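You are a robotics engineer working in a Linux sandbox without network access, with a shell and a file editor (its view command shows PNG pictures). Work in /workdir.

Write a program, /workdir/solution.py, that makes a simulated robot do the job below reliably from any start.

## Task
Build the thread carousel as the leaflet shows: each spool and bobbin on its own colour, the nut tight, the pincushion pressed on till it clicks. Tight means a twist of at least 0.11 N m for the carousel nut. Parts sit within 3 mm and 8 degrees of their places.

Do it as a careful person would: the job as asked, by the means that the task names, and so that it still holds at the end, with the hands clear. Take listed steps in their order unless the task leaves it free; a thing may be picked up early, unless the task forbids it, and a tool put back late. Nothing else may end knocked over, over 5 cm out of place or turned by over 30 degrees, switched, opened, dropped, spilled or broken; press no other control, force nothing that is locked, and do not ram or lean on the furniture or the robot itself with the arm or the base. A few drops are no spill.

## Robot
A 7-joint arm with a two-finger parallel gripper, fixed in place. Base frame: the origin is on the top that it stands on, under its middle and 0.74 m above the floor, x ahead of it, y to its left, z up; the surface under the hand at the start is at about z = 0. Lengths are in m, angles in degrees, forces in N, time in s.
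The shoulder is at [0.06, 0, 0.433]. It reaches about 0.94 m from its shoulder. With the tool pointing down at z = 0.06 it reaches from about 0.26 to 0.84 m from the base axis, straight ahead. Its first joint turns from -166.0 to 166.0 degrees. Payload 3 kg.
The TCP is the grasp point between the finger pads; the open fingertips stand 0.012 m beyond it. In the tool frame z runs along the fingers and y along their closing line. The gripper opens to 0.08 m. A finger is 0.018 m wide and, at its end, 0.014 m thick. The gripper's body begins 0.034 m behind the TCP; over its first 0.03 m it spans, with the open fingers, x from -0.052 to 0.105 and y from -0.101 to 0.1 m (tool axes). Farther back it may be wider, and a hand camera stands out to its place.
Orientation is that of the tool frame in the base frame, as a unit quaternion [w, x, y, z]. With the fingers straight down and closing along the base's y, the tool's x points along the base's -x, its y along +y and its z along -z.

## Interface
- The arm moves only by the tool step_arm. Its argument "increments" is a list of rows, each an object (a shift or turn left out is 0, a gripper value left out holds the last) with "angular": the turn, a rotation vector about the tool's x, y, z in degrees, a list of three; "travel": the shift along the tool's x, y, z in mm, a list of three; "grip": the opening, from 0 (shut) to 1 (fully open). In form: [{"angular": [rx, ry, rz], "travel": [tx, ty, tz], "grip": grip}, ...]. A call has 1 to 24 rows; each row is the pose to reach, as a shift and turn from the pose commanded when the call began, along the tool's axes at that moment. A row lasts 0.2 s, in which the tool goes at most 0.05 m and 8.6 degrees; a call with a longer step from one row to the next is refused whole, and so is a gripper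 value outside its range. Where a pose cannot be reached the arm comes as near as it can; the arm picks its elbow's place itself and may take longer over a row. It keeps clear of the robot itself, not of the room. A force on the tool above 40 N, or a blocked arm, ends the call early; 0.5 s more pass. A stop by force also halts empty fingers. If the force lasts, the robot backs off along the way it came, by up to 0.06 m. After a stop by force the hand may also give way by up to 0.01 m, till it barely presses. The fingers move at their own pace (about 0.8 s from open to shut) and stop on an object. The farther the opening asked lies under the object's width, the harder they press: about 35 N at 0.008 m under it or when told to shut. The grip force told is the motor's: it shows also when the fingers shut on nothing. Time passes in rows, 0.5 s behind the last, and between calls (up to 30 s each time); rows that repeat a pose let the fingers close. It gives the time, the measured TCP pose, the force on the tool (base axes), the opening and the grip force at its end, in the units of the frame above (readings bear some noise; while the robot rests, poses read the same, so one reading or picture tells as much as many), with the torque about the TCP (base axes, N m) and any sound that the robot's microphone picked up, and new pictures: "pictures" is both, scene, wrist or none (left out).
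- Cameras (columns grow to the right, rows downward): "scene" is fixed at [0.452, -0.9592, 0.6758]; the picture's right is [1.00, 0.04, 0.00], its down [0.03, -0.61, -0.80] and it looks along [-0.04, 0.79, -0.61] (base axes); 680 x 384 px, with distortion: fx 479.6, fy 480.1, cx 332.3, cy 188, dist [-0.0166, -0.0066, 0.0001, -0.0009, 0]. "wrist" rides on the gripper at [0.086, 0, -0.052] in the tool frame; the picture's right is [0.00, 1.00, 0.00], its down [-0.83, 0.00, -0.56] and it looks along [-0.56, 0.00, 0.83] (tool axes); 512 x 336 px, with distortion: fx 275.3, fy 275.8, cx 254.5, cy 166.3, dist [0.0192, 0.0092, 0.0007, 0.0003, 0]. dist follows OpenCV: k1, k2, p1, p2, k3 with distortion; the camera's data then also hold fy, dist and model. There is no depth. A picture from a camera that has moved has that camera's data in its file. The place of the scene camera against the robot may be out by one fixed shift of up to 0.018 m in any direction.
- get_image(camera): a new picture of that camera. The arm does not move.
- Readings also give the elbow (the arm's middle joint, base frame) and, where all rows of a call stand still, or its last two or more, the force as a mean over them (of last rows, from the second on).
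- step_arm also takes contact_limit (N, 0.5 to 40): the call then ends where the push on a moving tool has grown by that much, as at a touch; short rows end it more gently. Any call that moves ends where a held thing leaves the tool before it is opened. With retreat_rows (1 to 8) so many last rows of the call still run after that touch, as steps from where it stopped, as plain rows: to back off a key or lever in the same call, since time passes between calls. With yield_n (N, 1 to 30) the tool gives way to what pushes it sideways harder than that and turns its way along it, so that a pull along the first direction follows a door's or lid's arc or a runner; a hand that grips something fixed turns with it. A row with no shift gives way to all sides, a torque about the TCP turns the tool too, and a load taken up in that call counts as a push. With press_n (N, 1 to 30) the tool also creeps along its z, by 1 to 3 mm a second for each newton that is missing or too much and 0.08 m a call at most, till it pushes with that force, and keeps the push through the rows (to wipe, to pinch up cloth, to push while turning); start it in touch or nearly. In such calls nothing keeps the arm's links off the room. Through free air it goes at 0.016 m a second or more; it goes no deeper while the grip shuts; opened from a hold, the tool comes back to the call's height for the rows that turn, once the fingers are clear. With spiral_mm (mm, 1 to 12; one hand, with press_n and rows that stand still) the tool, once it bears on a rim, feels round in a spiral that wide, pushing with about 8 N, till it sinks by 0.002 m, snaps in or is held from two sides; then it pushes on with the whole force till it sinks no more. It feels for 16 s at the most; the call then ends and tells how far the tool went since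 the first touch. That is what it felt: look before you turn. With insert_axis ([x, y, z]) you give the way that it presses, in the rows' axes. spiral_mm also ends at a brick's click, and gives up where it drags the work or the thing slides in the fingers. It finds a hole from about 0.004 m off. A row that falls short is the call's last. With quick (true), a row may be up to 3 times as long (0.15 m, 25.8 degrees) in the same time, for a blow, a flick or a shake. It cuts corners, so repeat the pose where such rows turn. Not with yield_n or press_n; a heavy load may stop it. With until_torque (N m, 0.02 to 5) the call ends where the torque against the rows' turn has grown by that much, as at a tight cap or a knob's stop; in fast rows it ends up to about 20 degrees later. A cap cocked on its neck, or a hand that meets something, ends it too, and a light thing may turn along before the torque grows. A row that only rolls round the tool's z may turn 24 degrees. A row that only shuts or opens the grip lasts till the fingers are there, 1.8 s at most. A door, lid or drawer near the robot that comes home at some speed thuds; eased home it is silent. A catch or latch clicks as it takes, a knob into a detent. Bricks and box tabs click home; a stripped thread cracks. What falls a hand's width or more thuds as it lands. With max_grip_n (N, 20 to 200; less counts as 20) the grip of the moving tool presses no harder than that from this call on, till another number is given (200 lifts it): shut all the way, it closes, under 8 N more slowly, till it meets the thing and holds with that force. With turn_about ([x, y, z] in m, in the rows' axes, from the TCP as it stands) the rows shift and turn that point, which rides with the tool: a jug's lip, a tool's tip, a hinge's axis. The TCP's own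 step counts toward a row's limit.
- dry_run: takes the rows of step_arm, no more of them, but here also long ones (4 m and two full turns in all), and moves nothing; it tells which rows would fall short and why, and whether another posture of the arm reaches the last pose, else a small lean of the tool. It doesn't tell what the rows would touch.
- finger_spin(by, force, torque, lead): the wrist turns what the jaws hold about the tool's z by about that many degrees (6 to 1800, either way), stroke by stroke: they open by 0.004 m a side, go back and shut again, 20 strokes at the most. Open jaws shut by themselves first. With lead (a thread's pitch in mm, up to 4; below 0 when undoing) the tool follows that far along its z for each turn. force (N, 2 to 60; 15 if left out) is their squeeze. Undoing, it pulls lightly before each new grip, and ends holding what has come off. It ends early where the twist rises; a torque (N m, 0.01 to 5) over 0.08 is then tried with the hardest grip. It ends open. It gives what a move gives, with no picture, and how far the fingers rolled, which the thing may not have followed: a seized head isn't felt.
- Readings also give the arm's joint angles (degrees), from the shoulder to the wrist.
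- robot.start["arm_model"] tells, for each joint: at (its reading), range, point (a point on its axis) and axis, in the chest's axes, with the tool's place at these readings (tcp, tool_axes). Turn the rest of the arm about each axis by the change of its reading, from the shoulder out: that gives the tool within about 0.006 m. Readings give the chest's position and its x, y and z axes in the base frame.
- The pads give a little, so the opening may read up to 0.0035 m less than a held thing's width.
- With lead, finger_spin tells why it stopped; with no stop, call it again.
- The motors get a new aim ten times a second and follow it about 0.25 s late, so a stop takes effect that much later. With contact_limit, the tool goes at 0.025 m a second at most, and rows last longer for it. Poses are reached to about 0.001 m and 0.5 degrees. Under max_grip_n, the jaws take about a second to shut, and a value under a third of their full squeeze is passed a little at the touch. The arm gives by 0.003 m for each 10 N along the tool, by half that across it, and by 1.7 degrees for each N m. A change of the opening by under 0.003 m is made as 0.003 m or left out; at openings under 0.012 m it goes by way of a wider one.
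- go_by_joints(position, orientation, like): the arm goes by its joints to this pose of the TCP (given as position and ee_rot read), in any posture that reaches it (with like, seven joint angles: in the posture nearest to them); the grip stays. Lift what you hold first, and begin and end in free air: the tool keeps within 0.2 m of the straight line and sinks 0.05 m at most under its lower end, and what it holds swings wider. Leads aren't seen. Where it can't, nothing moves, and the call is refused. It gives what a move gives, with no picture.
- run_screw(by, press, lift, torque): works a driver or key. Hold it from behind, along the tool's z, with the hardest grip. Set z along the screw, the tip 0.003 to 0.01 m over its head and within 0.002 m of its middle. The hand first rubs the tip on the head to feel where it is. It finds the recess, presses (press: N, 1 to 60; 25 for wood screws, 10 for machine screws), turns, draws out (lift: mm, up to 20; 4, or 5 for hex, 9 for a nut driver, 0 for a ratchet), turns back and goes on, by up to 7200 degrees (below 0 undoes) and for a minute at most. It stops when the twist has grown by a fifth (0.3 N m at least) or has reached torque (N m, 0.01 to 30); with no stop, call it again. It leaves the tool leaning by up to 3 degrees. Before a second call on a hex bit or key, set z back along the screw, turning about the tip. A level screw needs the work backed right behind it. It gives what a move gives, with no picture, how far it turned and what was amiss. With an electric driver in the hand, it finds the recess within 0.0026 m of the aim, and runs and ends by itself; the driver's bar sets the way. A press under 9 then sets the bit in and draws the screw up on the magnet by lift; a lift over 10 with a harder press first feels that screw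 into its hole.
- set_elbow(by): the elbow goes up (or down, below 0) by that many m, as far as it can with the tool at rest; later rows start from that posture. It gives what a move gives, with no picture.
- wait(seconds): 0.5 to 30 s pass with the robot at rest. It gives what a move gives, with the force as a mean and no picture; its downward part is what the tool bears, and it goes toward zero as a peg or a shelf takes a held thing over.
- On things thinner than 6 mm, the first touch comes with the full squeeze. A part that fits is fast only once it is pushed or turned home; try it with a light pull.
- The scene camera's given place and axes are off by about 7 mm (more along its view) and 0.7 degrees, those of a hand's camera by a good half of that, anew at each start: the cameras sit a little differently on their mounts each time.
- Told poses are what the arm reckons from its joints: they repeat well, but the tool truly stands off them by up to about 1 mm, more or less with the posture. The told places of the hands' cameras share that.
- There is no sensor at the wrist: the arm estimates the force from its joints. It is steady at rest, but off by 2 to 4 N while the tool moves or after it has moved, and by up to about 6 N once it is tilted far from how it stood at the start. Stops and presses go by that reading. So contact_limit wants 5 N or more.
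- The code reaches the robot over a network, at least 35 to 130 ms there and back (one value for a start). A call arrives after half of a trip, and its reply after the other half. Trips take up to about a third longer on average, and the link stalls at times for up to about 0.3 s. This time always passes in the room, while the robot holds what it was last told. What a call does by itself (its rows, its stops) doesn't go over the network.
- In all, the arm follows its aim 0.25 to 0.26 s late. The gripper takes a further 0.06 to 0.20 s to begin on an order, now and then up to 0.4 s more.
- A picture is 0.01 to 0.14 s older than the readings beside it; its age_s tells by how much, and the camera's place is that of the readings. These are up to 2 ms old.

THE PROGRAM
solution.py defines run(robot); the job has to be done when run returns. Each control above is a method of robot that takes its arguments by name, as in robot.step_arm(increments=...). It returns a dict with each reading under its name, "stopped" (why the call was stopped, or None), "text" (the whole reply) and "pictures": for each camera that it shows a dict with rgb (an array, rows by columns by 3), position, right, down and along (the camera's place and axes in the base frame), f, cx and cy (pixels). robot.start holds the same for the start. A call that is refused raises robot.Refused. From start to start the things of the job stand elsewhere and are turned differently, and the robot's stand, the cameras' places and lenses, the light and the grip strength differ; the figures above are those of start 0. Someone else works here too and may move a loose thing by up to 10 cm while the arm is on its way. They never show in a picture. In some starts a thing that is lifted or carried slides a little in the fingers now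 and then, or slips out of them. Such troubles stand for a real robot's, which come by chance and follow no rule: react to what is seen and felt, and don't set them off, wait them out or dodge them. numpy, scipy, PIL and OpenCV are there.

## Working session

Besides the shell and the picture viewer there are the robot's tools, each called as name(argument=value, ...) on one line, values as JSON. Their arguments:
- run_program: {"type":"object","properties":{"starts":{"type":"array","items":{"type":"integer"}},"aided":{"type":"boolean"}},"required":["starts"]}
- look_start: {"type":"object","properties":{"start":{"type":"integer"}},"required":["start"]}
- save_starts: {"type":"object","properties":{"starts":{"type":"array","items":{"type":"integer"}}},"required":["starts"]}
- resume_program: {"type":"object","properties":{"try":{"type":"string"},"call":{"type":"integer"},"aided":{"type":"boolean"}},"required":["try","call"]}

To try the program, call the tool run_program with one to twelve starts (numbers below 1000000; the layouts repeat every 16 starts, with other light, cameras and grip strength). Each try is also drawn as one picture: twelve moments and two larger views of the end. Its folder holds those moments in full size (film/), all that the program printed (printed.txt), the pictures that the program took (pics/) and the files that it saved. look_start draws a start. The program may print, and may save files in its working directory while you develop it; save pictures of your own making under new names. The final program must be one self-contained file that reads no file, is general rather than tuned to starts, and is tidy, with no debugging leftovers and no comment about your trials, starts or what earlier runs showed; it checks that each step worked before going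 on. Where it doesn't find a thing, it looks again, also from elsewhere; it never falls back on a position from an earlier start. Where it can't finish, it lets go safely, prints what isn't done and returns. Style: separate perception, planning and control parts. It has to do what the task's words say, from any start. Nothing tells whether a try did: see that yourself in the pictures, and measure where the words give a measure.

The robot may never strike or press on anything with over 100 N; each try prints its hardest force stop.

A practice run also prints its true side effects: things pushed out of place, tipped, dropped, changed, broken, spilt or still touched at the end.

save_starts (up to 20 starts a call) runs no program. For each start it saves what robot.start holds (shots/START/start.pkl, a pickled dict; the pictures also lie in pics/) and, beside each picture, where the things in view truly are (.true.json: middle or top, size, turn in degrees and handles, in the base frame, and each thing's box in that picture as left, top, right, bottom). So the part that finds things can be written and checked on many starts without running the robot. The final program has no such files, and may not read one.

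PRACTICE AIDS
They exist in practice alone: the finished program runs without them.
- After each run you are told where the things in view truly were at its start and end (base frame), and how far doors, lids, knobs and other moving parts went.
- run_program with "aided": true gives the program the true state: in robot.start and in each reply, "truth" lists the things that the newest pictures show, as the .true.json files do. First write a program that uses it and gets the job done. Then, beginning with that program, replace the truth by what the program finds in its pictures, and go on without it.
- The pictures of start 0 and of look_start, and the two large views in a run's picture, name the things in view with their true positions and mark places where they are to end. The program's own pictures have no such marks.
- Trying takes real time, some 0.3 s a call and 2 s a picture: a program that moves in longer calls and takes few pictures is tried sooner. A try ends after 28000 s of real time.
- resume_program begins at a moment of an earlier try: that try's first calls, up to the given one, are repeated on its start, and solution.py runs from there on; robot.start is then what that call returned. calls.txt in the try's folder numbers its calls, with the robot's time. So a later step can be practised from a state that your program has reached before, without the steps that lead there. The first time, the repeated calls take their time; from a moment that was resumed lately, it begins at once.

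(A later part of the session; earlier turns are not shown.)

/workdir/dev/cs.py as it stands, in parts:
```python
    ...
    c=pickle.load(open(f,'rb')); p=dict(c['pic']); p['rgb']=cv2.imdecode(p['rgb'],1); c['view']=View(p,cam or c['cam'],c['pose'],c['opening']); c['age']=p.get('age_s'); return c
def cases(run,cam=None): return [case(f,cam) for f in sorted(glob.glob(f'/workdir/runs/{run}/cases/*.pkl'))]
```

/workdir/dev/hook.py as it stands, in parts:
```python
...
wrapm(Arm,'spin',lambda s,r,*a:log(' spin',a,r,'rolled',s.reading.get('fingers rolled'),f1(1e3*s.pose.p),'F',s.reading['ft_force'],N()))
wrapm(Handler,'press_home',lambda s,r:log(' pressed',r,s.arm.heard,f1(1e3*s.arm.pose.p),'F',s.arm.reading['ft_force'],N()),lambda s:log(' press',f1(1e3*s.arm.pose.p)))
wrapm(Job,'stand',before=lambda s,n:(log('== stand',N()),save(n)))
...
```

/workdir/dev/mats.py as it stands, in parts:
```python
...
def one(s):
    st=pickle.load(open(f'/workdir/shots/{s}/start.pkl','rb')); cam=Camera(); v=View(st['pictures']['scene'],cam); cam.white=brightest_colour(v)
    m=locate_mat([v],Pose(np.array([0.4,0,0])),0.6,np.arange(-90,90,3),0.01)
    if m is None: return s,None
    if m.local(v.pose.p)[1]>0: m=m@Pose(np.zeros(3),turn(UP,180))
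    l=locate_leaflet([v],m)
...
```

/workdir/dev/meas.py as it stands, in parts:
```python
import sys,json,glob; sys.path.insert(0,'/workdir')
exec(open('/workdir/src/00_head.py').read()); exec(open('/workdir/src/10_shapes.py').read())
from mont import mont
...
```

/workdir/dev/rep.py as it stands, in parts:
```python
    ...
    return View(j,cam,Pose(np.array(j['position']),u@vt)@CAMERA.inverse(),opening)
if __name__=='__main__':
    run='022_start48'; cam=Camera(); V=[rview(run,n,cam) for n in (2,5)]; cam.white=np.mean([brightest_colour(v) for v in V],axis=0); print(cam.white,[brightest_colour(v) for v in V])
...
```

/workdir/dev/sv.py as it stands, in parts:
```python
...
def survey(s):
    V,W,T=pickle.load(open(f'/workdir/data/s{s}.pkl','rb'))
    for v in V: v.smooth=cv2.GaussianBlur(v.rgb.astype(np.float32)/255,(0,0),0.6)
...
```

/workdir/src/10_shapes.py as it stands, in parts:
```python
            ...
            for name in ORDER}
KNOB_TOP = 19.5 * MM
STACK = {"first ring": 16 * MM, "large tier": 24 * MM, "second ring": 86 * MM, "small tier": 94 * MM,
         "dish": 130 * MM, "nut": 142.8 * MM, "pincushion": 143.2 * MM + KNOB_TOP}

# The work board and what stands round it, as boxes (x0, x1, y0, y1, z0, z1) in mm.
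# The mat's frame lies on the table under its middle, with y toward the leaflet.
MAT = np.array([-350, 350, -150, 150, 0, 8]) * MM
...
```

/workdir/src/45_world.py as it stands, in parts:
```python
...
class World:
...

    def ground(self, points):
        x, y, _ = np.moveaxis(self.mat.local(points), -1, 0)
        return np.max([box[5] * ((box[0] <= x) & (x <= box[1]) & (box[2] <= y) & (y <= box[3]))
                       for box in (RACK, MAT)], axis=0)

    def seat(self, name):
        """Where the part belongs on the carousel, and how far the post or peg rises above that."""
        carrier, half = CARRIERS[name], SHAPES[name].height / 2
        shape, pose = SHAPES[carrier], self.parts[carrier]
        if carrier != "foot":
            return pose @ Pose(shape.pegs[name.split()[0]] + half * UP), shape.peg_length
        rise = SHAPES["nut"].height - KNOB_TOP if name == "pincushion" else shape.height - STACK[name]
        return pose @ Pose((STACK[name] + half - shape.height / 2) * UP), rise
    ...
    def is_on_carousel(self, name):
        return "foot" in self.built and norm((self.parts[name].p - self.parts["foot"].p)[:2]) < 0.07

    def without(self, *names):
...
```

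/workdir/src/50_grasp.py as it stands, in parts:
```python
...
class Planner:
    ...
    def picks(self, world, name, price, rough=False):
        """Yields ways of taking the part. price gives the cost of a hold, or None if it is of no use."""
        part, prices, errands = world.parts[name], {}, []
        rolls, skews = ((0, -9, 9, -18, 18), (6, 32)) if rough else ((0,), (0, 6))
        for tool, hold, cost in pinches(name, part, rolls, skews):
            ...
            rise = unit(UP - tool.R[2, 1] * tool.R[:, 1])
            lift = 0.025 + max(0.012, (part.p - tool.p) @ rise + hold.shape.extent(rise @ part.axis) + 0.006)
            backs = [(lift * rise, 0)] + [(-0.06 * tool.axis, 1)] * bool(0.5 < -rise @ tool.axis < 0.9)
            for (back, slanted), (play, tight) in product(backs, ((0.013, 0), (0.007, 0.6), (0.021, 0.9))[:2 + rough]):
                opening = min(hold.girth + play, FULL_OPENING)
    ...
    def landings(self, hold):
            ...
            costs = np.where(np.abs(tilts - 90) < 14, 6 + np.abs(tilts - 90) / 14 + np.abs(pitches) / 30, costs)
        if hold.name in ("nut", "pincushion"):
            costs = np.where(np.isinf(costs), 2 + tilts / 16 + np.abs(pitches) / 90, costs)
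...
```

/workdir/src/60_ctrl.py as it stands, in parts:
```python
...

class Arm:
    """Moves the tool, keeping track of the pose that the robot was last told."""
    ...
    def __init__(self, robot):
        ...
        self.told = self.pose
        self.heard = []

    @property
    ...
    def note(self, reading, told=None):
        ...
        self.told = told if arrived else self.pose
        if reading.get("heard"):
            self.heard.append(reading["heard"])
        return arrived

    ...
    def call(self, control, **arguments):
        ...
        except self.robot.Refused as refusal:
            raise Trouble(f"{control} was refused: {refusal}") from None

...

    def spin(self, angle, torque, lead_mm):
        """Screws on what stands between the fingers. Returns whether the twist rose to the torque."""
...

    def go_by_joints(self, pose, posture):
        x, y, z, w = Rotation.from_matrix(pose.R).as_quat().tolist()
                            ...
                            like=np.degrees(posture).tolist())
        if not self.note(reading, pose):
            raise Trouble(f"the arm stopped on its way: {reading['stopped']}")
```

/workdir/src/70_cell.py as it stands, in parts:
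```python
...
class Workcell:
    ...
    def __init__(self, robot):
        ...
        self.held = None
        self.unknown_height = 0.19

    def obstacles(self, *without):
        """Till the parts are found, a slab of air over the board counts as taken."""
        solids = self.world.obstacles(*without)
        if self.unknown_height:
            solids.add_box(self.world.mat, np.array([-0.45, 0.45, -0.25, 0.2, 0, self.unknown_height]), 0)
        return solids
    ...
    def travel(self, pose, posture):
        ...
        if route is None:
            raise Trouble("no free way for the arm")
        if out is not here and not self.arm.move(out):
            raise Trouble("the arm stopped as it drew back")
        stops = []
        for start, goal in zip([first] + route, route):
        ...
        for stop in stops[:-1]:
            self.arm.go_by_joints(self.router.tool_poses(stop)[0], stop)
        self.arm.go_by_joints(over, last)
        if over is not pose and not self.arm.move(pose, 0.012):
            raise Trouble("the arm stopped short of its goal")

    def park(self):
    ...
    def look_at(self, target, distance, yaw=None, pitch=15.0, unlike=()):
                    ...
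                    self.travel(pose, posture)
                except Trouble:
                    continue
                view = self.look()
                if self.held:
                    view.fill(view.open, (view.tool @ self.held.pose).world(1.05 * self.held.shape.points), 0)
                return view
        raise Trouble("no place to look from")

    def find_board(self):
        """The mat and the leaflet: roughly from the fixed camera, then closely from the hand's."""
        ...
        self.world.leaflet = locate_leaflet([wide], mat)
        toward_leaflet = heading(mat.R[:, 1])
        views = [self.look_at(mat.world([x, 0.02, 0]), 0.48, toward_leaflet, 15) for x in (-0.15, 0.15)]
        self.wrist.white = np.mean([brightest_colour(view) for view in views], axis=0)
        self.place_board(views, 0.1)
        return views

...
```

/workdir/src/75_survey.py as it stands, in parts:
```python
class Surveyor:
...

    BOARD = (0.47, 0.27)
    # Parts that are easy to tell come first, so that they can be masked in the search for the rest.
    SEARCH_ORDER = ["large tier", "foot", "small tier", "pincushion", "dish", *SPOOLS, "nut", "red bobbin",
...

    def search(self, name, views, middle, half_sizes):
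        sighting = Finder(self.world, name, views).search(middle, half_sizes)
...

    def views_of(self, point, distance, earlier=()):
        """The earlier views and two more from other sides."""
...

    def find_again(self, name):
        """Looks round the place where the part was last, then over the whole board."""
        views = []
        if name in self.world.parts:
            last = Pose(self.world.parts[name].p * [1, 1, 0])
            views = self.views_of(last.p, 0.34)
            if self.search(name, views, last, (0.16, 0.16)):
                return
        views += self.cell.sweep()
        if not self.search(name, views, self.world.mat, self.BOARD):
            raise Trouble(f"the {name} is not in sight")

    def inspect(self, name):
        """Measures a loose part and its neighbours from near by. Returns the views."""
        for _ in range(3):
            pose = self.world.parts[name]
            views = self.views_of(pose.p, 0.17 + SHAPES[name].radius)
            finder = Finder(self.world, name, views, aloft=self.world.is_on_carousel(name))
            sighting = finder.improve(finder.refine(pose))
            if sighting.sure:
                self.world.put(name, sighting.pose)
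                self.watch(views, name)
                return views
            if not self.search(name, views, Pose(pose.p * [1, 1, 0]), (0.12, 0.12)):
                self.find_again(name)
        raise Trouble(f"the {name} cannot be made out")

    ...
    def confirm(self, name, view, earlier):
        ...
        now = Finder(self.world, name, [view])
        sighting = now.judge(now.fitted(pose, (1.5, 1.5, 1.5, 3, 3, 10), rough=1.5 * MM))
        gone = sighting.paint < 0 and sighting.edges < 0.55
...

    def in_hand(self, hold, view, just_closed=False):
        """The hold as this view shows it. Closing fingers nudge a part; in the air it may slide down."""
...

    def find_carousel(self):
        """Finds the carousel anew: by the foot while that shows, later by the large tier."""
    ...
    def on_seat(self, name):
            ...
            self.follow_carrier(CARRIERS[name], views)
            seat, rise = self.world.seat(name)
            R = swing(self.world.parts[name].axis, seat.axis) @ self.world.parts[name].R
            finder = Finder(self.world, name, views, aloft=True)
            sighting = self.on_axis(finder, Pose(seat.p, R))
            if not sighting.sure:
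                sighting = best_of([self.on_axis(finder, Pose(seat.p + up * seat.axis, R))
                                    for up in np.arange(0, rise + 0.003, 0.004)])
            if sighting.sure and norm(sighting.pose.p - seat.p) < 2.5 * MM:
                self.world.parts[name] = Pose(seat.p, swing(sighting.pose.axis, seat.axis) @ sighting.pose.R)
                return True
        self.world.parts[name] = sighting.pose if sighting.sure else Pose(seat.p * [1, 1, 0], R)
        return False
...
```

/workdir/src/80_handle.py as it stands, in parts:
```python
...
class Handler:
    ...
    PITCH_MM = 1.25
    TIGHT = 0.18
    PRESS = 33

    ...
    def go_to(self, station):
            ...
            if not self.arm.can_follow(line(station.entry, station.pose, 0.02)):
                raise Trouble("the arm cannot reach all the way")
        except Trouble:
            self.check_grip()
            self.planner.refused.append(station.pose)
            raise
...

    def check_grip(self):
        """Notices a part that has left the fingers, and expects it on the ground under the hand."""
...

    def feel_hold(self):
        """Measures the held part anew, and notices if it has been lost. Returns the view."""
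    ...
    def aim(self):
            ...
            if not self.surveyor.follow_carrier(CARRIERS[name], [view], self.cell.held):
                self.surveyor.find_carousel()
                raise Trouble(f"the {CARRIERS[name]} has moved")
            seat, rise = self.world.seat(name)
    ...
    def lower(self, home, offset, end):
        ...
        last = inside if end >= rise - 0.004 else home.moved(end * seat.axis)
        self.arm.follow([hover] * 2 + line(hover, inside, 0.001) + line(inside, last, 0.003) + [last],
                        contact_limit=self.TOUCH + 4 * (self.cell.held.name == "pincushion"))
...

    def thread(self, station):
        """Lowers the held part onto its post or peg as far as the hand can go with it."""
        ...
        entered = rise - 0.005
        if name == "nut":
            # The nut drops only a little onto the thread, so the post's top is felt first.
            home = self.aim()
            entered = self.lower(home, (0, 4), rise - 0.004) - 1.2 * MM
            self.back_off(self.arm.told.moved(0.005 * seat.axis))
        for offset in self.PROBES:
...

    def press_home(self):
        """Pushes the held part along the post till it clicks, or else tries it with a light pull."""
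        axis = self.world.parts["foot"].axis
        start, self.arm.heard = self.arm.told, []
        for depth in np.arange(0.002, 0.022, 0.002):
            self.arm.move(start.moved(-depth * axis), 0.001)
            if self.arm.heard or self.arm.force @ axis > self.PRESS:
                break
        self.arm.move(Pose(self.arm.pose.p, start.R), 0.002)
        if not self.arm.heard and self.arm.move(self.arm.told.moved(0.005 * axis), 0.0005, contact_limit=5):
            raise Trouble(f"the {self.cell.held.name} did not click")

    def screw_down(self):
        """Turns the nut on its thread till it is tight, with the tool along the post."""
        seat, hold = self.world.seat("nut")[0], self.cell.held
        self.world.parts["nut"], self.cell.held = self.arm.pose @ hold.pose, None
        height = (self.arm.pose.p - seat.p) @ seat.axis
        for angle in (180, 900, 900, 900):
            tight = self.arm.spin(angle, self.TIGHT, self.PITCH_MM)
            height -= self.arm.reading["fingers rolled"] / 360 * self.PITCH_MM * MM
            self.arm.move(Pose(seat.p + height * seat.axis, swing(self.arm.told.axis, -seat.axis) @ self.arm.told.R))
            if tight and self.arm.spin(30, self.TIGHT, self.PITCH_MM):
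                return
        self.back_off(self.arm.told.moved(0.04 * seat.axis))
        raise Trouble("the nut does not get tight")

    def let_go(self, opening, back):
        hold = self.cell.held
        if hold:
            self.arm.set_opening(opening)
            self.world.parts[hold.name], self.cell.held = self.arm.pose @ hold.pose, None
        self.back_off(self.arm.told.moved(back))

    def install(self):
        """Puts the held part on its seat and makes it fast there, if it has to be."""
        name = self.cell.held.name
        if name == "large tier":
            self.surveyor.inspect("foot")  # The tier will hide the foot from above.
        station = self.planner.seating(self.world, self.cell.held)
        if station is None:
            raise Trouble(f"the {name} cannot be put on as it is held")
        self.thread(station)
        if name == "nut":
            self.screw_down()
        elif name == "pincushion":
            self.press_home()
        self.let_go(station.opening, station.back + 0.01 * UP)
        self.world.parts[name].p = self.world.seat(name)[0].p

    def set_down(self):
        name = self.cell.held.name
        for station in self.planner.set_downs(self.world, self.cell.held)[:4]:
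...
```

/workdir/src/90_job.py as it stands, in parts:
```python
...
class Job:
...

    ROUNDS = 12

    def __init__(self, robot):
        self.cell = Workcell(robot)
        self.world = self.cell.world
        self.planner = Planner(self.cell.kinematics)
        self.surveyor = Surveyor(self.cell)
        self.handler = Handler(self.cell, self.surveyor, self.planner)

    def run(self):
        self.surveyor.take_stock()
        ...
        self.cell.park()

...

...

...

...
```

View /workdir/v/a.png

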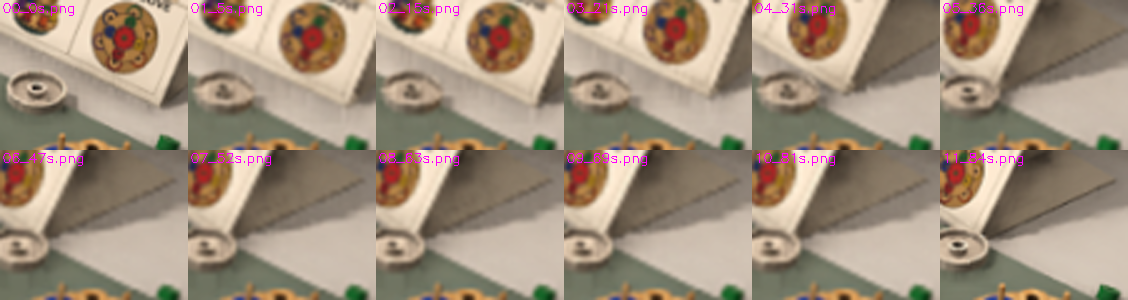

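```bash
cd /workdir; cp -r src src_1000; python3 - <<'EOF'
import re
def sub(f,a,b,n=1):
    s=open('src/'+f).read(); assert s.count(a)>=1,(f,a); open('src/'+f,'w').write(s.replace(a,b) if n==0 else s.replace(a,b,n))
sub('30_board.py','''    mat = (green > 0.05) & (blue > -0.1) & (blue < 0.35) & (light > 0.15)
    table = (np.abs(green) < 0.05) & (np.abs(blue) < 0.12) & (light > 0.4)
''','''    burnt_out = view.smooth.max(2) > 0.93
    mat = (green > 0.05) & (blue > -0.1) & (blue < 0.35) & (light > 0.15) & ~burnt_out
    table = (np.abs(green) < 0.05) & (np.abs(blue) < 0.12) & (light > 0.4) | burnt_out
''')
sub('30_board.py','''    """The mat's pose, up to half a turn, within span of the pose near and at one of the turns."""''','''    """The mat's pose in the arm's reach, within span of the pose near and at one of the turns."""''')
sub('30_board.py','''        merit = (2 * inside - wider) / (length * width)
''','''        merit = (2 * inside - wider) / (length * width) * (np.hypot(grid[..., 0], grid[..., 1]) < 0.78)
''')
sub('60_ctrl.py','''class Arm:''','''class NoWay(Trouble):
    """A move was not begun, as the arm cannot make it."""


class Bump(Trouble):
    """The arm was stopped on a way that was thought to be free."""


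class Arm:''')
sub('60_ctrl.py','raise Trouble(f"{control} was refused','raise NoWay(f"{control} was refused')
sub('60_ctrl.py','''        if not self.note(reading, pose):
            raise Trouble(f"the arm stopped on its way: {reading['stopped']}")''','''        return self.note(reading, pose)''')
sub('70_cell.py','''            raise Trouble("no free way for the arm")
        if out is not here and not self.arm.move(out):
            raise Trouble("the arm stopped as it drew back")
''','''            raise NoWay("no free way for the arm")
        if out is not here:
            self.expect(self.arm.move(out))
''')
sub('70_cell.py','''            self.arm.go_by_joints(self.router.tool_poses(stop)[0], stop)
        self.arm.go_by_joints(over, last)
        if over is not pose and not self.arm.move(pose, 0.012):
            raise Trouble("the arm stopped short of its goal")
''','''            self.expect(self.arm.go_by_joints(self.router.tool_poses(stop)[0], stop))
        self.expect(self.arm.go_by_joints(over, last))
        if over is not pose:
            self.expect(self.arm.move(pose, 0.012))

    def expect(self, arrived):
        """Tells apart why a move through free air has ended early."""
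        if not arrived:
            stopped = self.arm.reading["stopped"]
            self.check_grip()
            raise Bump(f"the arm was stopped: {stopped}") if stopped else NoWay("the arm fell short")

    def check_grip(self):
        """Notices a part that has left the fingers, and expects it on the ground under the hand."""
        hold = self.held
        if hold is None:
            return
        self.arm.rest(3)
        if self.arm.opening < hold.width - 0.004:
            pose = self.arm.pose @ hold.pose
            pose.p[2] = self.world.ground(pose.p) + hold.shape.extent(pose.axis[2])
            self.world.parts[hold.name], self.held = pose, None
            raise Trouble(f"the {hold.name} slipped out of the fingers")
''')
sub('70_cell.py','''                except Trouble:
                    continue
                view''','''                except NoWay:
                    continue
                view''')
sub('70_cell.py','self.unknown_height = 0.19','self.unknown_height = 0.29')
sub('70_cell.py','''        """Till the parts are found, a slab of air over the board counts as taken."""
        solids = self.world.obstacles(*without)
        if self.unknown_height:
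            solids.add_box(self.world.mat, np.array([-0.45, 0.45, -0.25, 0.2, 0, self.unknown_height]), 0)''','''        """Till the leaflet and the parts are found, a slab of air over the board counts as taken."""
        solids = self.world.obstacles(*without)
        if self.unknown_height:
            solids.add_box(self.world.mat, np.array([-0.45, 0.45, -0.25, 0.42, 0, self.unknown_height]), 0)''')
s=open('src/70_cell.py').read()
a=s.index('    def find_board'); b=s.index('        toward_leaflet =')
s=s[:a]+'''    def glimpse_mat(self):
        """The mat's rough pose from the fixed camera, helped if need be by turning the hand's on the spot."""
        views = [View(self.robot.start["pictures"]["scene"], self.scene)]
        self.scene.white = self.wrist.white = brightest_colour(views[0])
        for angle in (50, -100, 50, 0):
            mat = locate_mat(views, Pose(np.array([0.3, 0, 0])), 0.6, np.arange(-90, 90, 3), 0.01)
            if mat:
                faces_robot = mat.local(np.zeros(3))[1] < 0
                return mat @ Pose(np.zeros(3), turn(UP, 0 if faces_robot else 180)), views
            self.expect(self.arm.move(self.arm.told @ Pose(np.zeros(3), turn(UP, angle))))
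            views.append(self.look())
        raise Trouble("the mat is not in sight")

    def find_board(self):
        """The mat and the leaflet: first roughly, then closely from above."""
        mat, views = self.glimpse_mat()
        self.world.mat, self.world.leaflet = mat, locate_leaflet(views, mat)
'''+s[b:]
s=s.replace('''        self.place_board(views, 0.1)
''','''        self.place_board(views, 0.12)
        self.unknown_height = 0.19
''')
open('src/70_cell.py','w').write(s)
s=open('src/80_handle.py').read()
a=s.index('    def check_grip'); b=s.index('    def feel_hold')
s=s[:a]+s[b:]
s=s.replace('''                raise Trouble("the arm cannot reach all the way")
        except Trouble:
            self.check_grip()
''','''                raise NoWay("the arm cannot reach all the way")
        except (NoWay, Bump):
''').replace('self.check_grip()','self.cell.check_grip()')
s=s.replace('''            except Trouble:
                if self.cell.held is None:
                    raise
                continue''','''            except NoWay:
                continue''')
s=s.replace('''        if name == "large tier":
            self.surveyor.inspect("foot")  # The tier will hide the foot from above.
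''','''        if name == "large tier" and not self.surveyor.foot_in_place():
            raise Moved("the foot is not where it was")
''')
s=s.replace('''                self.surveyor.find_carousel()
                raise Trouble(f"the {CARRIERS[name]} has moved")''','''                raise Moved(f"the {CARRIERS[name]} is not where it was")''')
open('src/80_handle.py','w').write(s)
sub('60_ctrl.py','''class Arm:''','''class Moved(Trouble):
    """The carousel has to be found anew."""


class Arm:''')
sub('75_survey.py','''    def find_carousel(self):''','''    def foot_in_place(self):
        """Looks past the held tier, which will hide the foot once it is over the post."""
        pose = self.world.parts["foot"]
        finder = Finder(self.world, "foot", self.views_of(pose.p, 0.3), aloft=True)
        sighting = finder.judge(finder.fitted(pose, (2, 2, 0.15, 0.05, 0.05, 20)))
        return sighting.paint > 0.2 and sighting.edges > 0.4 and norm(sighting.pose.p - pose.p) < 3 * MM

    def find_carousel(self):''')
sub('90_job.py','self.handler.check_grip()','self.cell.check_grip()')
EOF
./build.sh; cd dev; export OMP_NUM_THREADS=1 OPENBLAS_NUM_THREADS=1
sed -i 's/Pose(np.array(\[0.4,0,0\])),0.6/Pose(np.array([0.3,0,0])),0.6/; s/m.local(v.pose.p)\[1\]>0/m.local(np.zeros(3))[1]>0/' mats.py; python3 mats.py
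```

```text
0 [ 480. -166.  -45.  -38.  207.] spread [11. 25.  0. 11. 10.]
1 [561. 184.   3.  42. 182.] spread [31. 32.  3.  9.  6.]
2 [ 477. -163.  -45.  -21.  205.] spread [21. 21.  0. 13.  4.]
3 [ 480. -240.  -45.  -67.  212.] spread [25. 28.  0. 15.  8.]
4 [ 441. -269.  -45.   -1.  209.] spread [21. 28.  3.  4. 13.]
5 [510. 230.   0.  62. 203.] spread [10. 20.  0.  7. 10.]
6 [ 450.  280.    0. -100.  188.] spread [30. 30.  0.  5.  7.]
7 [450. 270.   0.   2. 213.] spread [20. 20.  0. 11.  7.]
8 [540. 260.   0. -46. 202.] spread [40. 20.  0.  9.  7.]
9 [483. 120.   3. -18. 206.] spread [22. 20.  3. 17. 17.]
10 [460. 270.   0. -15. 187.] spread [40. 30.  0.  9.  7.]
   BAD 10 [500. 260.   0. -21. 187. 107. 100.  93.]
11 [280. 340. -90.  21. 206.] spread [13. 60.  3. 97.  7.]
   BAD 11 [290. 400. -90.  33. 198. 108.  98.  93.]
   BAD 1035 [280. 340. -90. -76. 210. 107. 100.  93.]
12 [470. 260.   0.  -8. 204.] spread [20. 20.  0. 15.  5.]
13 [500. 230.   0.   8. 196.] spread [20. 30.  0.  5.  6.]
14 [480. 290.   0. -55. 194.] spread [50. 10.  0. 47.  8.]
   BAD 1022 [ 530.  300.    0. -102.  194.  111.   99.   90.]
15 [450. 270.   0. -82. 216.] spread [10. 20.  0.  7. 16.]
[96.16018677 97.68145752 86.36103058] [115.75528717 101.88596344 102.04579926]
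```

```bash
cd /workdir/dev; cat > marg.py <<'EOF'
import re,sys,collections,numpy as np
D=collections.defaultdict(list)
for run in sys.argv[1:]:
    cur=None
    for l in open(run+'/log.txt'):
        m=re.search(r'== (aside )?([a-z ]+) #',l)
        if m: cur=m.group(2); cur=cur if 'tier' in cur else cur.split()[-1]
        m=re.search(r' (seated|carrier|in hand) .*?p(-?[\d.]+) e([\d.]+) s([\d.]+)',l)
        if m:
            e=re.search(r'err \[([^\]]+)\]',l); e=np.array(e.group(1).split(),float) if e else np.full(3,np.nan)
            D[(m.group(1),cur)].append([*map(float,m.group(2,3,4)),np.hypot(*e[:2]),abs(e[2])])
        m=re.search(r'lower \((.*?)\) end (\S+) got (\S+) rise (\S+) (STOP)?',l)
        if m: D[('lower',cur)].append(m.group(1).replace(' ','')+':%s/%s'%(m.group(3),m.group(2))+('!' if m.group(5) else ''))
for k in sorted(D):
    if k[0]=='lower': print(k,len(D[k]),*[x for x in D[k] if '!' in x or not x.startswith('0,0')][:14]); continue
    A=np.array(D[k]); A=A[A[:,2]>.05]
    if len(A): print(k,len(A),'min p%.2f e%.2f s%.1f'%tuple(A[:,:3].min(0)),'min p+2e %.2f'%(A[:,0]+2*A[:,1]).min(),'med p%.2f e%.2f'%tuple(np.median(A[:,:2],0)),'err90 xy %.1f z %.1f'%tuple(np.nanpercentile(A[:,3:],90,0)))
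EOF
python3 marg.py ../runs/02[01]_* 2>/dev/null
```

```text
('carrier', 'bobbin') 86 min p0.62 e0.78 s0.7 min p+2e 2.37 med p0.86 e0.85 err90 xy 1.3 z 1.2
('carrier', 'ring') 19 min p0.59 e0.54 s1.0 min p+2e 1.83 med p0.73 e0.79 err90 xy 0.9 z 0.1
('carrier', 'spool') 110 min p0.15 e0.81 s0.4 min p+2e 1.91 med p0.77 e0.88 err90 xy 1.3 z 1.7
('in hand', 'bobbin') 92 min p0.05 e0.42 s1.3 min p+2e 1.17 med p0.79 e0.67 err90 xy 1.6 z 1.2
('in hand', 'dish') 18 min p-0.40 e0.66 s2.1 min p+2e 1.24 med p0.12 e0.83 err90 xy 1.3 z 0.9
('in hand', 'foot') 2 min p0.48 e0.76 s1.1 min p+2e 2.00 med p0.51 e0.82 err90 xy 1.5 z 0.5
('in hand', 'large tier') 18 min p0.76 e0.76 s1.7 min p+2e 2.28 med p0.81 e0.88 err90 xy 1.2 z 1.3
('in hand', 'nut') 45 min p-0.23 e0.26 s1.3 min p+2e 0.77 med p0.83 e0.56 err90 xy 1.5 z 0.4
('in hand', 'pincushion') 27 min p0.68 e0.38 s1.6 min p+2e 1.44 med p0.88 e0.56 err90 xy nan z nan
('in hand', 'ring') 39 min p0.23 e0.53 s1.1 min p+2e 1.61 med p0.77 e0.74 err90 xy 1.3 z 1.1
('in hand', 'small tier') 18 min p0.67 e0.76 s1.8 min p+2e 2.30 med p0.78 e0.84 err90 xy 1.2 z 1.4
('in hand', 'spool') 111 min p0.46 e0.48 s1.0 min p+2e 1.85 med p0.89 e0.78 err90 xy 1.1 z 1.4
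('lower', 'bobbin') 16
('lower', 'dish') 4 0,0:0.9/0.0!
('lower', 'large tier') 4 0,0:76.1/48.0!
('lower', 'nut') 8 0,4:11.5/7.2! 0,0:7.6/0.0! 0,4:11.2/7.2! 0,0:9.1/0.0! 0,4:12.4/7.2! 0,0:8.6/0.0! 0,4:11.5/7.2! 0,0:7.9/0.0!
('lower', 'pincushion') 4 0,0:2.2/0.0!
('lower', 'ring') 8 0,0:35.6/21.3!
('lower', 'small tier') 4 0,0:0.7/0.0! 0,0:0.4/0.0!
('lower', 'spool') 24 0,0:0.4/0.0! 0,0:-0.4/0.0! 0,0:-0.2/0.0!
('seated', 'bobbin') 24 min p0.30 e0.61 s5.3 min p+2e 1.80 med p0.89 e0.73 err90 xy 1.2 z 1.4
('seated', 'dish') 6 min p0.68 e0.75 s5.8 min p+2e 2.18 med p0.73 e0.88 err90 xy 0.9 z 0.7
('seated', 'large tier') 6 min p0.76 e0.92 s5.0 min p+2e 2.62 med p0.79 e0.93 err90 xy 0.7 z 0.9
('seated', 'nut') 6 min p0.88 e0.62 s3.6 min p+2e 2.14 med p0.90 e0.73 err90 xy 0.9 z 0.2
('seated', 'pincushion') 6 min p0.78 e0.73 s3.9 min p+2e 2.24 med p0.81 e0.76 err90 xy nan z nan
('seated', 'ring') 12 min p0.56 e0.72 s4.3 min p+2e 2.14 med p0.78 e0.76 err90 xy 1.3 z 1.4
('seated', 'small tier') 6 min p0.90 e0.80 s5.2 min p+2e 2.50 med p0.92 e0.83 err90 xy 0.9 z 1.1
('seated', 'spool') 36 min p0.46 e0.67 s3.0 min p+2e 2.05 med p0.61 e0.82 err90 xy 0.9 z 1.5
```

```bash
cd /workdir/dev; cat cs.py | head -12; cat > absent.py <<'EOF'
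# on_seat scores of parts that are not yet there
from cs import *
import collections
from multiprocessing import Pool
def one(run):
    out=[]; group=[]
    for f in sorted(glob.glob(run+'/cases/*.pkl')):
        c=pickle.load(open(f,'rb'))
        if 'on_seat' not in c['stack']: group=[]; continue
        group.append(case(f))
        if len(group)!=2: continue
        W=group[1]['world']; V=[g['view'] for g in group]
        now=next(n for n in ORDER if n not in W.built); k=ORDER.index(now)+1
        if k>=len(ORDER): continue
        name=ORDER[k]; W.built.append(now); seat,rise=W.seat(name)
        finder=Finder(W,name,V,aloft=True); s=Surveyor.on_axis(finder,seat)
        b=best_of([Surveyor.on_axis(finder,Pose(seat.p+up*seat.axis,seat.R)) for up in np.arange(0,rise+.003,.004)]) if rise<.04 else s
        out.append((name.split()[-1],s.paint,s.edges,s.sure and norm(s.pose.p-seat.p)<.0025,b.paint,b.edges,b.sure))
    return out
if __name__=='__main__':
    R=sum(Pool(2).map(one,sorted(glob.glob('../runs/02[01]_*'))),[])
    for k in sorted({r[0] for r in R}):
        A=np.array([r[1:] for r in R if r[0]==k],float); print(k,len(A),'max',A.max(0).round(2),'mean',A.mean(0).round(2))
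EOF
export OMP_NUM_THREADS=1 OPENBLAS_NUM_THREADS=1; python3 absent.py; grep -h -A12 '== nut' ../runs/02[01]_*/log.txt | grep 'in hand' | sed 's/.*psi/psi/' | cut -c1-40 | tr '\n' ';'
```

```text
from sv import *
def case(f,cam=None):
    c=pickle.load(open(f,'rb')); p=dict(c['pic']); p['rgb']=cv2.imdecode(p['rgb'],1); c['view']=View(p,cam or c['cam'],c['pose'],c['opening']); c['age']=p.get('age_s'); return c
def cases(run,cam=None): return [case(f,cam) for f in sorted(glob.glob(f'/workdir/runs/{run}/cases/*.pkl'))]
bobbin 16 max [0.9 0.4 1.  0.9 0.4 1. ] mean [0.63 0.33 0.25 0.63 0.33 0.38]
dish 4 max [-0.79  0.28  0.   -0.77  0.27  0.  ] mean [-0.91  0.26  0.   -0.87  0.26  0.  ]
nut 4 max [-0.99  0.36  0.   -0.99  0.36  0.  ] mean [-1.    0.34  0.   -1.    0.34  0.  ]
pincushion 4 max [-0.9   0.27  0.   -0.88  0.3   0.  ] mean [-0.91  0.24  0.   -0.9   0.26  0.  ]
ring 4 max [0.01 0.41 0.   0.01 0.41 0.  ] mean [-0.11  0.38  0.   -0.11  0.38  0.  ]
spool 24 max [0.41 0.46 0.   0.41 0.46 0.  ] mean [0.18 0.25 0.   0.17 0.26 0.  ]
tier 8 max [0.09 0.27 0.   0.09 0.27 0.  ] mean [-0.44  0.19  0.   -0.44  0.19  0.  ]
psi 139.3 y 57.3 p0.66 e0.63 s1.3 o29.7 ;psi 140.3 y 57.3 p0.85 e0.60 s1.3 o29.7 ;psi 61.7 y 0.0 p-0.23 e0.53 s1.4 o28.6 e;psi 61.6 y 0.0 p0.90 e0.66 s1.4 o28.6 er;psi 0.1 y 0.0 p0.93 e0.55 s1.8 o29.4 err;psi 0.7 y -0.0 p0.92 e0.65 s1.8 o29.4 er;psi 1.1 y -0.0 p0.92 e0.66 s1.8 o29.4 er;psi 0.1 y 0.0 p0.74 e0.46 s1.8 o29.4 err;psi 0.6 y 0.1 p0.85 e0.57 s1.8 o29.4 err;psi 1.0 y 0.1 p0.83 e0.59 s1.8 o29.4 err;psi 1.4 y 0.1 p0.87 e0.60 s1.8 o29.4 err;psi 0.2 y -0.0 p0.28 e0.56 s1.8 o29.4 er;psi 0.2 y -0.0 p0.83 e0.56 s1.8 o28.8 er;psi 0.2 y -0.0 p0.83 e0.54 s1.8 o28.8 er;psi 0.2 y -0.0 p0.84 e0.58 s1.8 o28.8 er;psi 0.0 y -0.0 p0.85 e0.47 s1.8 o28.8 er;psi 0.0 y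 -0.0 p0.51 e0.50 s1.8 o28.8 er;psi 0.0 y -0.0 p0.53 e0.51 s1.8 o28.8 er;psi 0.0 y -0.0 p0.53 e0.52 s1.8 o28.8 er;psi 0.2 y -0.0 p0.76 e0.48 s1.8 o29.0 er;psi 0.2 y -0.0 p0.92 e0.59 s1.8 o29.0 er;psi 0.2 y -0.0 p0.91 e0.59 s1.8 o29.0 er;psi 0.2 y -0.0 p0.91 e0.61 s1.8 o29.0 er;psi 171.8 y 0.0 p0.91 e0.54 s1.8 o28.6 e;psi 171.7 y 0.0 p0.84 e0.57 s1.8 o28.6 e;psi 125.0 y -0.0 p0.67 e0.51 s1.6 o28.6 ;psi 125.0 y -0.0 p0.94 e0.53 s1.6 o28.6 ;psi 79.9 y 0.0 p0.25 e0.26 s1.8 o28.5 er;psi 79.9 y 0.1 p0.72 e0.53 s1.8 o28.5 er;psi 0.0 y -0.0 p0.54 e0.49 s1.8 o29.4 er;psi 0.0 y -0.0 p0.82 e0.52 s1.8 o29.4 er;psi 0.0 y -0.0 p0.85 e0.54 s1.8 o29.4 er;psi 0.0 y -0.0 p0.82 e0.54 s1.8 o29.4 er;
```

```bash
cd /workdir; cat > dev/ed.py <<'EOF'
def sub(f,a,b):
    f='/workdir/src/'+f; s=open(f).read(); assert s.count(a)==1,(f,s.count(a),a); open(f,'w').write(s.replace(a,b))
def cut(f,a,b,new):
    """replace from the text a up to (not including) the text b; b None = end of file"""
    f='/workdir/src/'+f; s=open(f).read(); assert s.count(a)==1,(f,s.count(a),a); i=s.index(a); j=len(s) if b is None else s.index(b,i+1); open(f,'w').write(s[:i]+new+s[j:])
EOF
cd dev; python3 - <<'EOF'
from ed import *
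# --- ground with the built decks
cut('45_world.py','    def ground(self','    def seat(','''    def ground(self, points):
        """The height of what a thing would lie on: the table, the mat, the rack or the carousel."""
        x, y, _ = np.moveaxis(self.mat.local(points), -1, 0)
        heights = [box[5] * ((box[0] <= x) & (x <= box[1]) & (box[2] <= y) & (y <= box[3]))
                   for box in (RACK, MAT)]
        for name in set(DECKS) & set(self.built):
            middle, shape = self.parts[name].p, SHAPES[name]
            over = np.linalg.norm((points - middle)[..., :2], axis=-1) < shape.radius
            heights.append(over * (middle[2] - shape.height / 2 + DECKS[name]))
        return np.max(heights, axis=0)

''')
sub('10_shapes.py','''
# The work board and''','''# The faces of the carousel that a fallen part may lie on, above each one's own underside.
DECKS = {"foot": 12 * MM, "large tier": 8 * MM, "small tier": 8 * MM, "dish": 6 * MM}

# The work board and''')
sub('45_world.py','''        return "foot" in self.built and norm((self.parts[name].p - self.parts["foot"].p)[:2]) < 0.07
''','''        return bool(self.without(name).ground(self.parts[name].p) > RACK[5])

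    def lift_off(self, name):
        """How far a part that stands round its post or peg has to rise to come free of it."""
        if CARRIERS[name] not in self.built or name == "foot":
            return 0.0
        seat, rise = self.seat(name)
        x, y, z = seat.local(self.parts[name].p)
        return max(rise - z, 0.0) if np.hypot(x, y) < 0.006 else 0.0
''')
sub('50_grasp.py','''            lift = 0.025 + max(0.012, (part.p - tool.p) @ rise + hold.shape.extent(rise @ part.axis) + 0.006)
            backs = [(lift * rise, 0)] + [(-0.06 * tool.axis, 1)] * bool(0.5 < -rise @ tool.axis < 0.9)
''','''            top = (part.p - tool.p) @ rise + hold.shape.extent(rise @ part.axis)
            backs = [((0.025 + max(0.012, top + 0.006, threaded - 0.01)) * rise, 0)]
            if 0.5 < -rise @ tool.axis < 0.9 and not threaded:
                backs.append((-0.06 * tool.axis, 1))
''')
sub('50_grasp.py','''        part, prices, errands = world.parts[name], {}, []
''','''        part, threaded, prices, errands = world.parts[name], world.lift_off(name), {}, []
''')
sub('35_find.py','''        self.world, self.name, self.shape = world, name, SHAPES[name]
''','''        self.world, self.name, self.shape = world.without(name), name, SHAPES[name]
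''')
sub('35_find.py','''        cell, height = 0.004, min(self.shape.height / 2, 0.008) + MAT[5]
''','''        cell = 0.004
''')
sub('35_find.py','''        grid[..., 2] = height
''','''        grid[..., 2] = min(self.shape.height / 2, 0.008) + np.maximum(self.world.ground(grid), MAT[5])
''')
sub('35_find.py','''and self.seen > 0.4

''','''and self.seen > 0.4

    @property
    def sharp(self):
        """Sure by its outline too, so that a tier's colour dot cannot pass for it."""
        return self.sure and self.edges > 0.5

''')
# --- surveyor
cut('75_survey.py','    def search(self','    def views_of','''    def search(self, name, views, middle, half_sizes, aloft=False):
        sighting = Finder(self.world, name, views, aloft).search(middle, half_sizes)
        found = sighting is not None and (sighting.sharp if aloft else sighting.sure)
        if found:
            self.world.put(name, sighting.pose)
        return found

''')
cut('75_survey.py','    def find_again','    def inspect','''    def find_again(self, name):
        """Looks round the place where the part was last, on the board and the carousel, then farther off."""
        views = []
        if name in self.world.parts:
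            last = Pose(self.world.parts[name].p * [1, 1, 0])
            views = self.views_of(last.p, 0.34)
            if self.search(name, views, last, (0.16, 0.16)):
                return
        views += self.cell.sweep()
        if self.search(name, views, self.world.mat, self.BOARD):
            return
        if "foot" in self.world.built and name != "foot":
            foot = self.world.parts["foot"]
            around = self.views_of(foot.p, 0.22, self.views_of(foot.p, 0.22))
            if self.search(name, around, foot, (0.08, 0.08), aloft=True):
                return
        for x, y in ((0.5, 0), (0.3, -0.3), (-0.1, -0.3), (-0.45, 0.1)):
            with suppress(NoWay):
                views.append(self.cell.look_at(self.world.mat.world([x, y, 0]), 0.4))
        if not self.search(name, views, self.world.mat, self.TABLE):
            raise Trouble(f"the {name} is not in sight")

''')
sub('75_survey.py','''    BOARD = (0.47, 0.27)
''','''    BOARD, TABLE = (0.47, 0.27), (0.7, 0.45)
''')
sub('70_cell.py','raise Trouble("no place to look from")','raise NoWay("no place to look from")')
sub('75_survey.py','''            finder = Finder(self.world, name, views, aloft=self.world.is_on_carousel(name))
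            sighting = finder.improve(finder.refine(pose))
            if sighting.sure:
''','''            aloft = self.world.is_on_carousel(name)
            finder = Finder(self.world, name, views, aloft)
            sighting = finder.improve(finder.refine(pose))
            if sighting.sharp if aloft else sighting.sure:
''')
sub('75_survey.py','''            if not self.search(name, views, Pose(pose.p * [1, 1, 0]), (0.12, 0.12)):
                self.find_again(name)
        raise''','''            if not self.search(name, views, pose, (0.12, 0.12), aloft):
                self.find_again(name)
        raise''')
sub('75_survey.py','''not self.search(name, views, Pose(pose.p * [1, 1, 0]), (0.12, 0.12)):
                    self.find_again(name)''','''not self.search(name, views, pose, (0.12, 0.12)):
                    self.find_again(name)''')
sub('75_survey.py','''            last = Pose(self.world.parts[name].p * [1, 1, 0])
            views = self.views_of(last.p, 0.34)
            if self.search(name, views, last, (0.16, 0.16)):''','''            views = self.views_of(self.world.parts[name].p, 0.34)
            if self.search(name, views, self.world.parts[name], (0.16, 0.16)):''')
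sub('35_find.py','''        grid = middle.world(np.dstack([x, y, 0 * x]))
        grid[..., 2] = min''','''        grid = middle.p + np.dstack([x, y, 0 * x]) @ self.world.mat.R.T
        grid[..., 2] = min''')
sub('35_find.py','''        """Points of a rectangle round the pose middle where the part's leading paint gathers."""''','''        """Points where the part's leading paint gathers, in a rectangle in line with the mat."""''')
sub('75_survey.py','''            if not sighting.sure:
                sighting = best_of([self.on_axis(finder, Pose(seat.p + up''','''            if not sighting.sharp:
                sighting = best_of([self.on_axis(finder, Pose(seat.p + up''')
sub('75_survey.py','if sighting.sure and norm(sighting.pose.p - seat.p) < 2.5 * MM:','if sighting.sharp and norm(sighting.pose.p - seat.p) < 2.5 * MM:')
sub('75_survey.py','sighting.pose if sighting.sure else Pose(seat.p * [1, 1, 0], R)','sighting.pose if sighting.sharp else Pose(seat.p, R)')
sub('75_survey.py','''        sighting = now.judge(now.fitted''','''        sighting = now.judge(now.fitted''')
cut('75_survey.py','        pose = self.world.parts[name]\n        now = Finder','    def in_hand','''        pose, aloft = self.world.parts[name], self.world.is_on_carousel(name)
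        now = Finder(self.world, name, [view], aloft)
        sighting = now.judge(now.fitted(pose, (1.5, 1.5, 1.5, 3, 3, 10), rough=1.5 * MM))
        gone = sighting.paint < 0 and sighting.edges < 0.55
        if sighting.seen > 0.4 and (gone or norm(sighting.pose.p - pose.p) > 3 * MM):
            return None
        return Finder(self.world, name, earlier + [view], aloft).refine(pose).pose

''')
# --- handler
cut('80_handle.py','        self.arm.follow([hover] * 2','    def thread','''        path = [hover] * 2 + line(hover, inside, 0.001) + line(inside, last, 0.003) + [last]
        for _ in range(3):
            arrived = self.arm.follow(path, contact_limit=self.TOUCH + 4 * (self.cell.held.name == "pincushion"))
            height = (self.arm.pose.p - home.p) @ seat.axis
            if arrived or not end + 0.004 < height < rise - 0.012:
                break
            path = line(self.arm.told, last, 0.002) + [last]  # It only rubs on the post.
        return height

''')
cut('80_handle.py','    def press_home','    def let_go','''    def press_home(self):
        """Pushes the held part along the post till it clicks, or else tries it with a light pull."""
        axis, start = self.world.parts["foot"].axis, self.arm.told
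        for depth in np.arange(0.002, 0.022, 0.002):
            if self.arm.clicked or self.arm.force @ axis > self.PRESS:
                break
            self.arm.move(start.moved(-depth * axis), 0.001)
        self.arm.move(Pose(self.arm.pose.p, start.R), 0.002)
        if not self.arm.clicked and self.arm.move(self.arm.told.moved(0.005 * axis), 0.0005, contact_limit=5):
            self.back_off(self.arm.told.moved(0.02 * axis))
            raise Trouble(f"the {self.cell.held.name} did not click")

    def screw_down(self):
        """Turns the nut down its whole thread till it is tight, with the tool along the post."""
        seat, hold = self.world.seat("nut")[0], self.cell.held
        self.world.parts["nut"], self.cell.held = self.arm.pose @ hold.pose, None
        height, turned = (self.arm.pose.p - seat.p) @ seat.axis, 0.0
        for angle in (180, 900, 900, 600, 600, 600):
            tight = self.arm.spin(angle, self.PITCH_MM, self.TIGHT)
            turned += self.arm.reading["fingers rolled"]
            sunk = min(turned / 360 * self.PITCH_MM * MM, height + hold.pose.p[2] * -1 + 0.001)
            upright = swing(self.arm.told.axis, -seat.axis) @ self.arm.told.R
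            self.arm.move(Pose(seat.p + (height - sunk) * seat.axis, upright))
            if tight and self.arm.spin(30, self.PITCH_MM, self.TIGHT):
                if turned > self.FULL_THREAD:
                    return
                break
        self.unscrew(hold)
        raise Trouble("the nut did not run down its thread")

    def unscrew(self, hold):
        """Takes the nut off again, so that it can be started afresh."""
        for _ in range(3):
            self.arm.spin(-1200, -self.PITCH_MM)
            if self.arm.opening < hold.width + 0.001:
                self.cell.held = hold
                del self.world.parts["nut"]
                break
        self.back_off(self.arm.told.moved(0.04 * self.world.parts["foot"].axis))

''')
sub('80_handle.py','height + hold.pose.p[2] * -1 + 0.001','height - hold.pose.p[2] + 0.001')
sub('80_handle.py','''    TIGHT = 0.18
''','''    FULL_THREAD = 1500
    TIGHT = 0.18
''')
cut('80_handle.py','    def install','    def set_down','''    def install(self):
        """Puts the held part on its seat. Returns whether it was felt to become fast there."""
        name = self.cell.held.name
        if name == "large tier" and not self.surveyor.foot_in_place():
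            raise Moved("the foot is not where it was")
        station = self.planner.seating(self.world, self.cell.held)
        if station is None:
            raise Trouble(f"the {name} cannot be put on as it is held")
        self.arm.clicked = False
        self.thread(station)
        fasten = {"nut": self.screw_down, "pincushion": self.press_home}.get(name)
        if fasten:
            fasten()
        self.let_go(station.opening, station.back + 0.01 * UP)
        self.world.parts[name].p = self.world.seat(name)[0].p
        return fasten is not None

''')
sub('80_handle.py','''            seat, rise = self.world.seat(name)
            part, told''','''            if name in ("nut", "pincushion") and abs(self.cell.held.pitch) > grip_of(name).pitches[1] + 5:
                raise Trouble(f"the {name} has turned in the fingers")
            seat, rise = self.world.seat(name)
            part, told''')
sub('60_ctrl.py','        self.heard = []\n','        self.clicked = False\n')
sub('60_ctrl.py','''        if reading.get("heard"):
            self.heard.append(reading["heard"])
''','''        self.clicked |= any(sound in (reading.get("heard") or "") for sound in ("snap", "click"))
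''')
cut('60_ctrl.py','    def spin(','    def go_by','''    def spin(self, angle, lead_mm, torque=0.3):
        """Screws what stands between the fingers on or off. Returns whether the twist rose to the torque."""
        self.note(self.call("finger_spin", by=angle, force=15, torque=torque, lead=lead_mm))
        return "rose to the torque" in (self.reading["stopped"] or "")

''')
# --- job
cut('90_job.py','    ROUNDS = 12','    def stand','''    ROUNDS = 12
    BUMPS = 3

    def __init__(self, robot):
        self.cell = Workcell(robot)
        self.world = self.cell.world
        self.planner = Planner(self.cell.kinematics)
        self.surveyor = Surveyor(self.cell)
        self.handler = Handler(self.cell, self.surveyor, self.planner)
        self.carousel_moved = False
        self.bumps = 0

    def run(self):
        self.surveyor.take_stock()
        self.persist(self.stand, "foot")
        self.make_room()
        for name in ORDER[1:]:
            self.persist(self.build, name)
        self.cell.park()

    def persist(self, step, name):
        """Repeats a step till it reports success."""
        for _ in range(self.ROUNDS):
            try:
                self.recover()
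                if step(name):
                    return
            except Trouble as trouble:
                print(f"{name}: {trouble}")
                self.carousel_moved |= isinstance(trouble, Moved)
                self.bumps += isinstance(trouble, Bump)
                if self.bumps >= self.BUMPS:
                    raise
        raise Trouble(f"no attempt at the {name} succeeded")

    def recover(self):
        """Empties the hand, and finds the carousel if it has been moved."""
        self.cell.check_grip()
        if self.cell.held:
            self.handler.set_down()
        if self.carousel_moved:
            self.surveyor.find_carousel()
            self.carousel_moved = False
            if "large tier" not in self.world.built:
                self.make_room()

''')
cut('90_job.py','    def make_room','    def move_aside','''    def make_room(self):
        """Moves away the parts that the tiers would shut in."""
        for name in ORDER[3:]:
            if self.bumps < self.BUMPS and not self.planner.can_take(self.world.ahead(name), name):
                with suppress(Trouble):
                    self.persist(self.move_aside, name)

''')
cut('90_job.py','    def build','    def give_up','''    def build(self, name):
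        """Puts the part on its seat, unless it has fallen there. Returns False if it was only moved."""
        if not (self.world.lift_off(name) and name not in FASTENED and self.surveyor.on_seat(name)):
            views = self.surveyor.inspect(name)
            pick = self.planner.transfer(self.world, name)
            if pick is None:
                self.move_aside(name, views)
                return False
            self.handler.pick(pick, views)
            self.handler.install()
            if name not in FASTENED and not self.surveyor.on_seat(name):
                raise Trouble(f"the {name} is not on its seat")
        self.world.built.append(name)
        return True

''')
sub('10_shapes.py','KNOB_TOP = 19.5 * MM\n','FASTENED = ("nut", "pincushion")\nKNOB_TOP = 19.5 * MM\n')
sub('80_handle.py','''        fasten = {"nut": self.screw_down, "pincushion": self.press_home}.get(name)
        if fasten:
            fasten()
''','''        if name == "nut":
            self.screw_down()
        elif name == "pincushion":
            self.press_home()
''')
sub('80_handle.py','''        return fasten is not None
''','')
sub('80_handle.py','''"""Puts the held part on its seat. Returns whether it was felt to become fast there."""''','''"""Puts the held part on its seat. The nut and the pincushion are felt to become fast there."""''')
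sub('80_handle.py','if name in ("nut", "pincushion") and','if name in FASTENED and')
sub('50_grasp.py','if hold.name in ("nut", "pincushion"):','if hold.name in FASTENED:')
EOF
sed -i "s/s.arm.heard,/s.arm.clicked,/" hook.py; cd ..; ./build.sh; cd dev; export OMP_NUM_THREADS=1 OPENBLAS_NUM_THREADS=1; time python3 det.py
```

```text
multiprocessing.pool.RemoteTraceback: 
"""
Traceback (most recent call last):
  File "/workdir/dev/det.py", line 7, in one
    f=Finder(W,n,V).search(W.mat,(.47,.27)); S[n]=f
      ~~~~~~^^^^^^^
  File "/workdir/dev/core.py", line 813, in __init__
    self.world, self.name, self.shape = world.without(name), name, SHAPES[name]
                                        ~~~~~~~~~~~~~^^^^^^
  File "/workdir/dev/core.py", line 1086, in without
    world.built = [n for n in self.built if n not in names]
                              ^^^^^^^^^^
AttributeError: 'World' object has no attribute 'built'
"""

The above exception was the direct cause of the following exception:

Traceback (most recent call last):
  File "/workdir/dev/det.py", line 18, in <module>
    for r in p.imap(one,[int(a) for a in sys.argv[1:]] or STARTS): print(r)
             ~~~~~~^^^^^^^^^^^^^^^^^^^^^^^^^^^^^^^^^^^^^^^^^^^^^^
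AttributeError: 'World' object has no attribute 'built'

real	0m0.523s
user	0m0.390s
sys	0m0.138s
```

```bash
cd /workdir/dev; sed -i "s|V,W,T=pickle.load(open(f'/workdir/data/s{s}.pkl','rb'))|&; W.built=[]|" sv.py; export OMP_NUM_THREADS=1 OPENBLAS_NUM_THREADS=1; time python3 det.py; cp stub.py ../solution.py; cat ../solution.py
```

```text
0 19s 
17 17s 
18 17s 
19 22s 
20 15s 
21 14s 
22 16s 
23 16s 
24 16s 
25 21s 
26 14s nut e-1.0 tilt134.3 p0.77 e0.81 s8.2
11 18s 
28 14s 
29 15s nut e-1.0 tilt134.3 p0.63 e0.82 s7.5
30 17s 
31 14s orange spool e101.0 tilt0.0 p0.77 e0.85 s4.4 | yellow spool e151.4 tilt0.0 p0.78 e0.81 s6.8 | purple spool e92.8 tilt0.0 p0.61 e0.77 s6.8 | nut e1.0 tilt8.6 p0.85 e0.72 s9.6 | first ring e243.4 tilt0.0 p0.88 e0.75 s12.4
import sys; sys.path.insert(0,'/workdir/dev')
from hook import run
real	2m18.886s
user	3m51.836s
sys	0m30.692s
```

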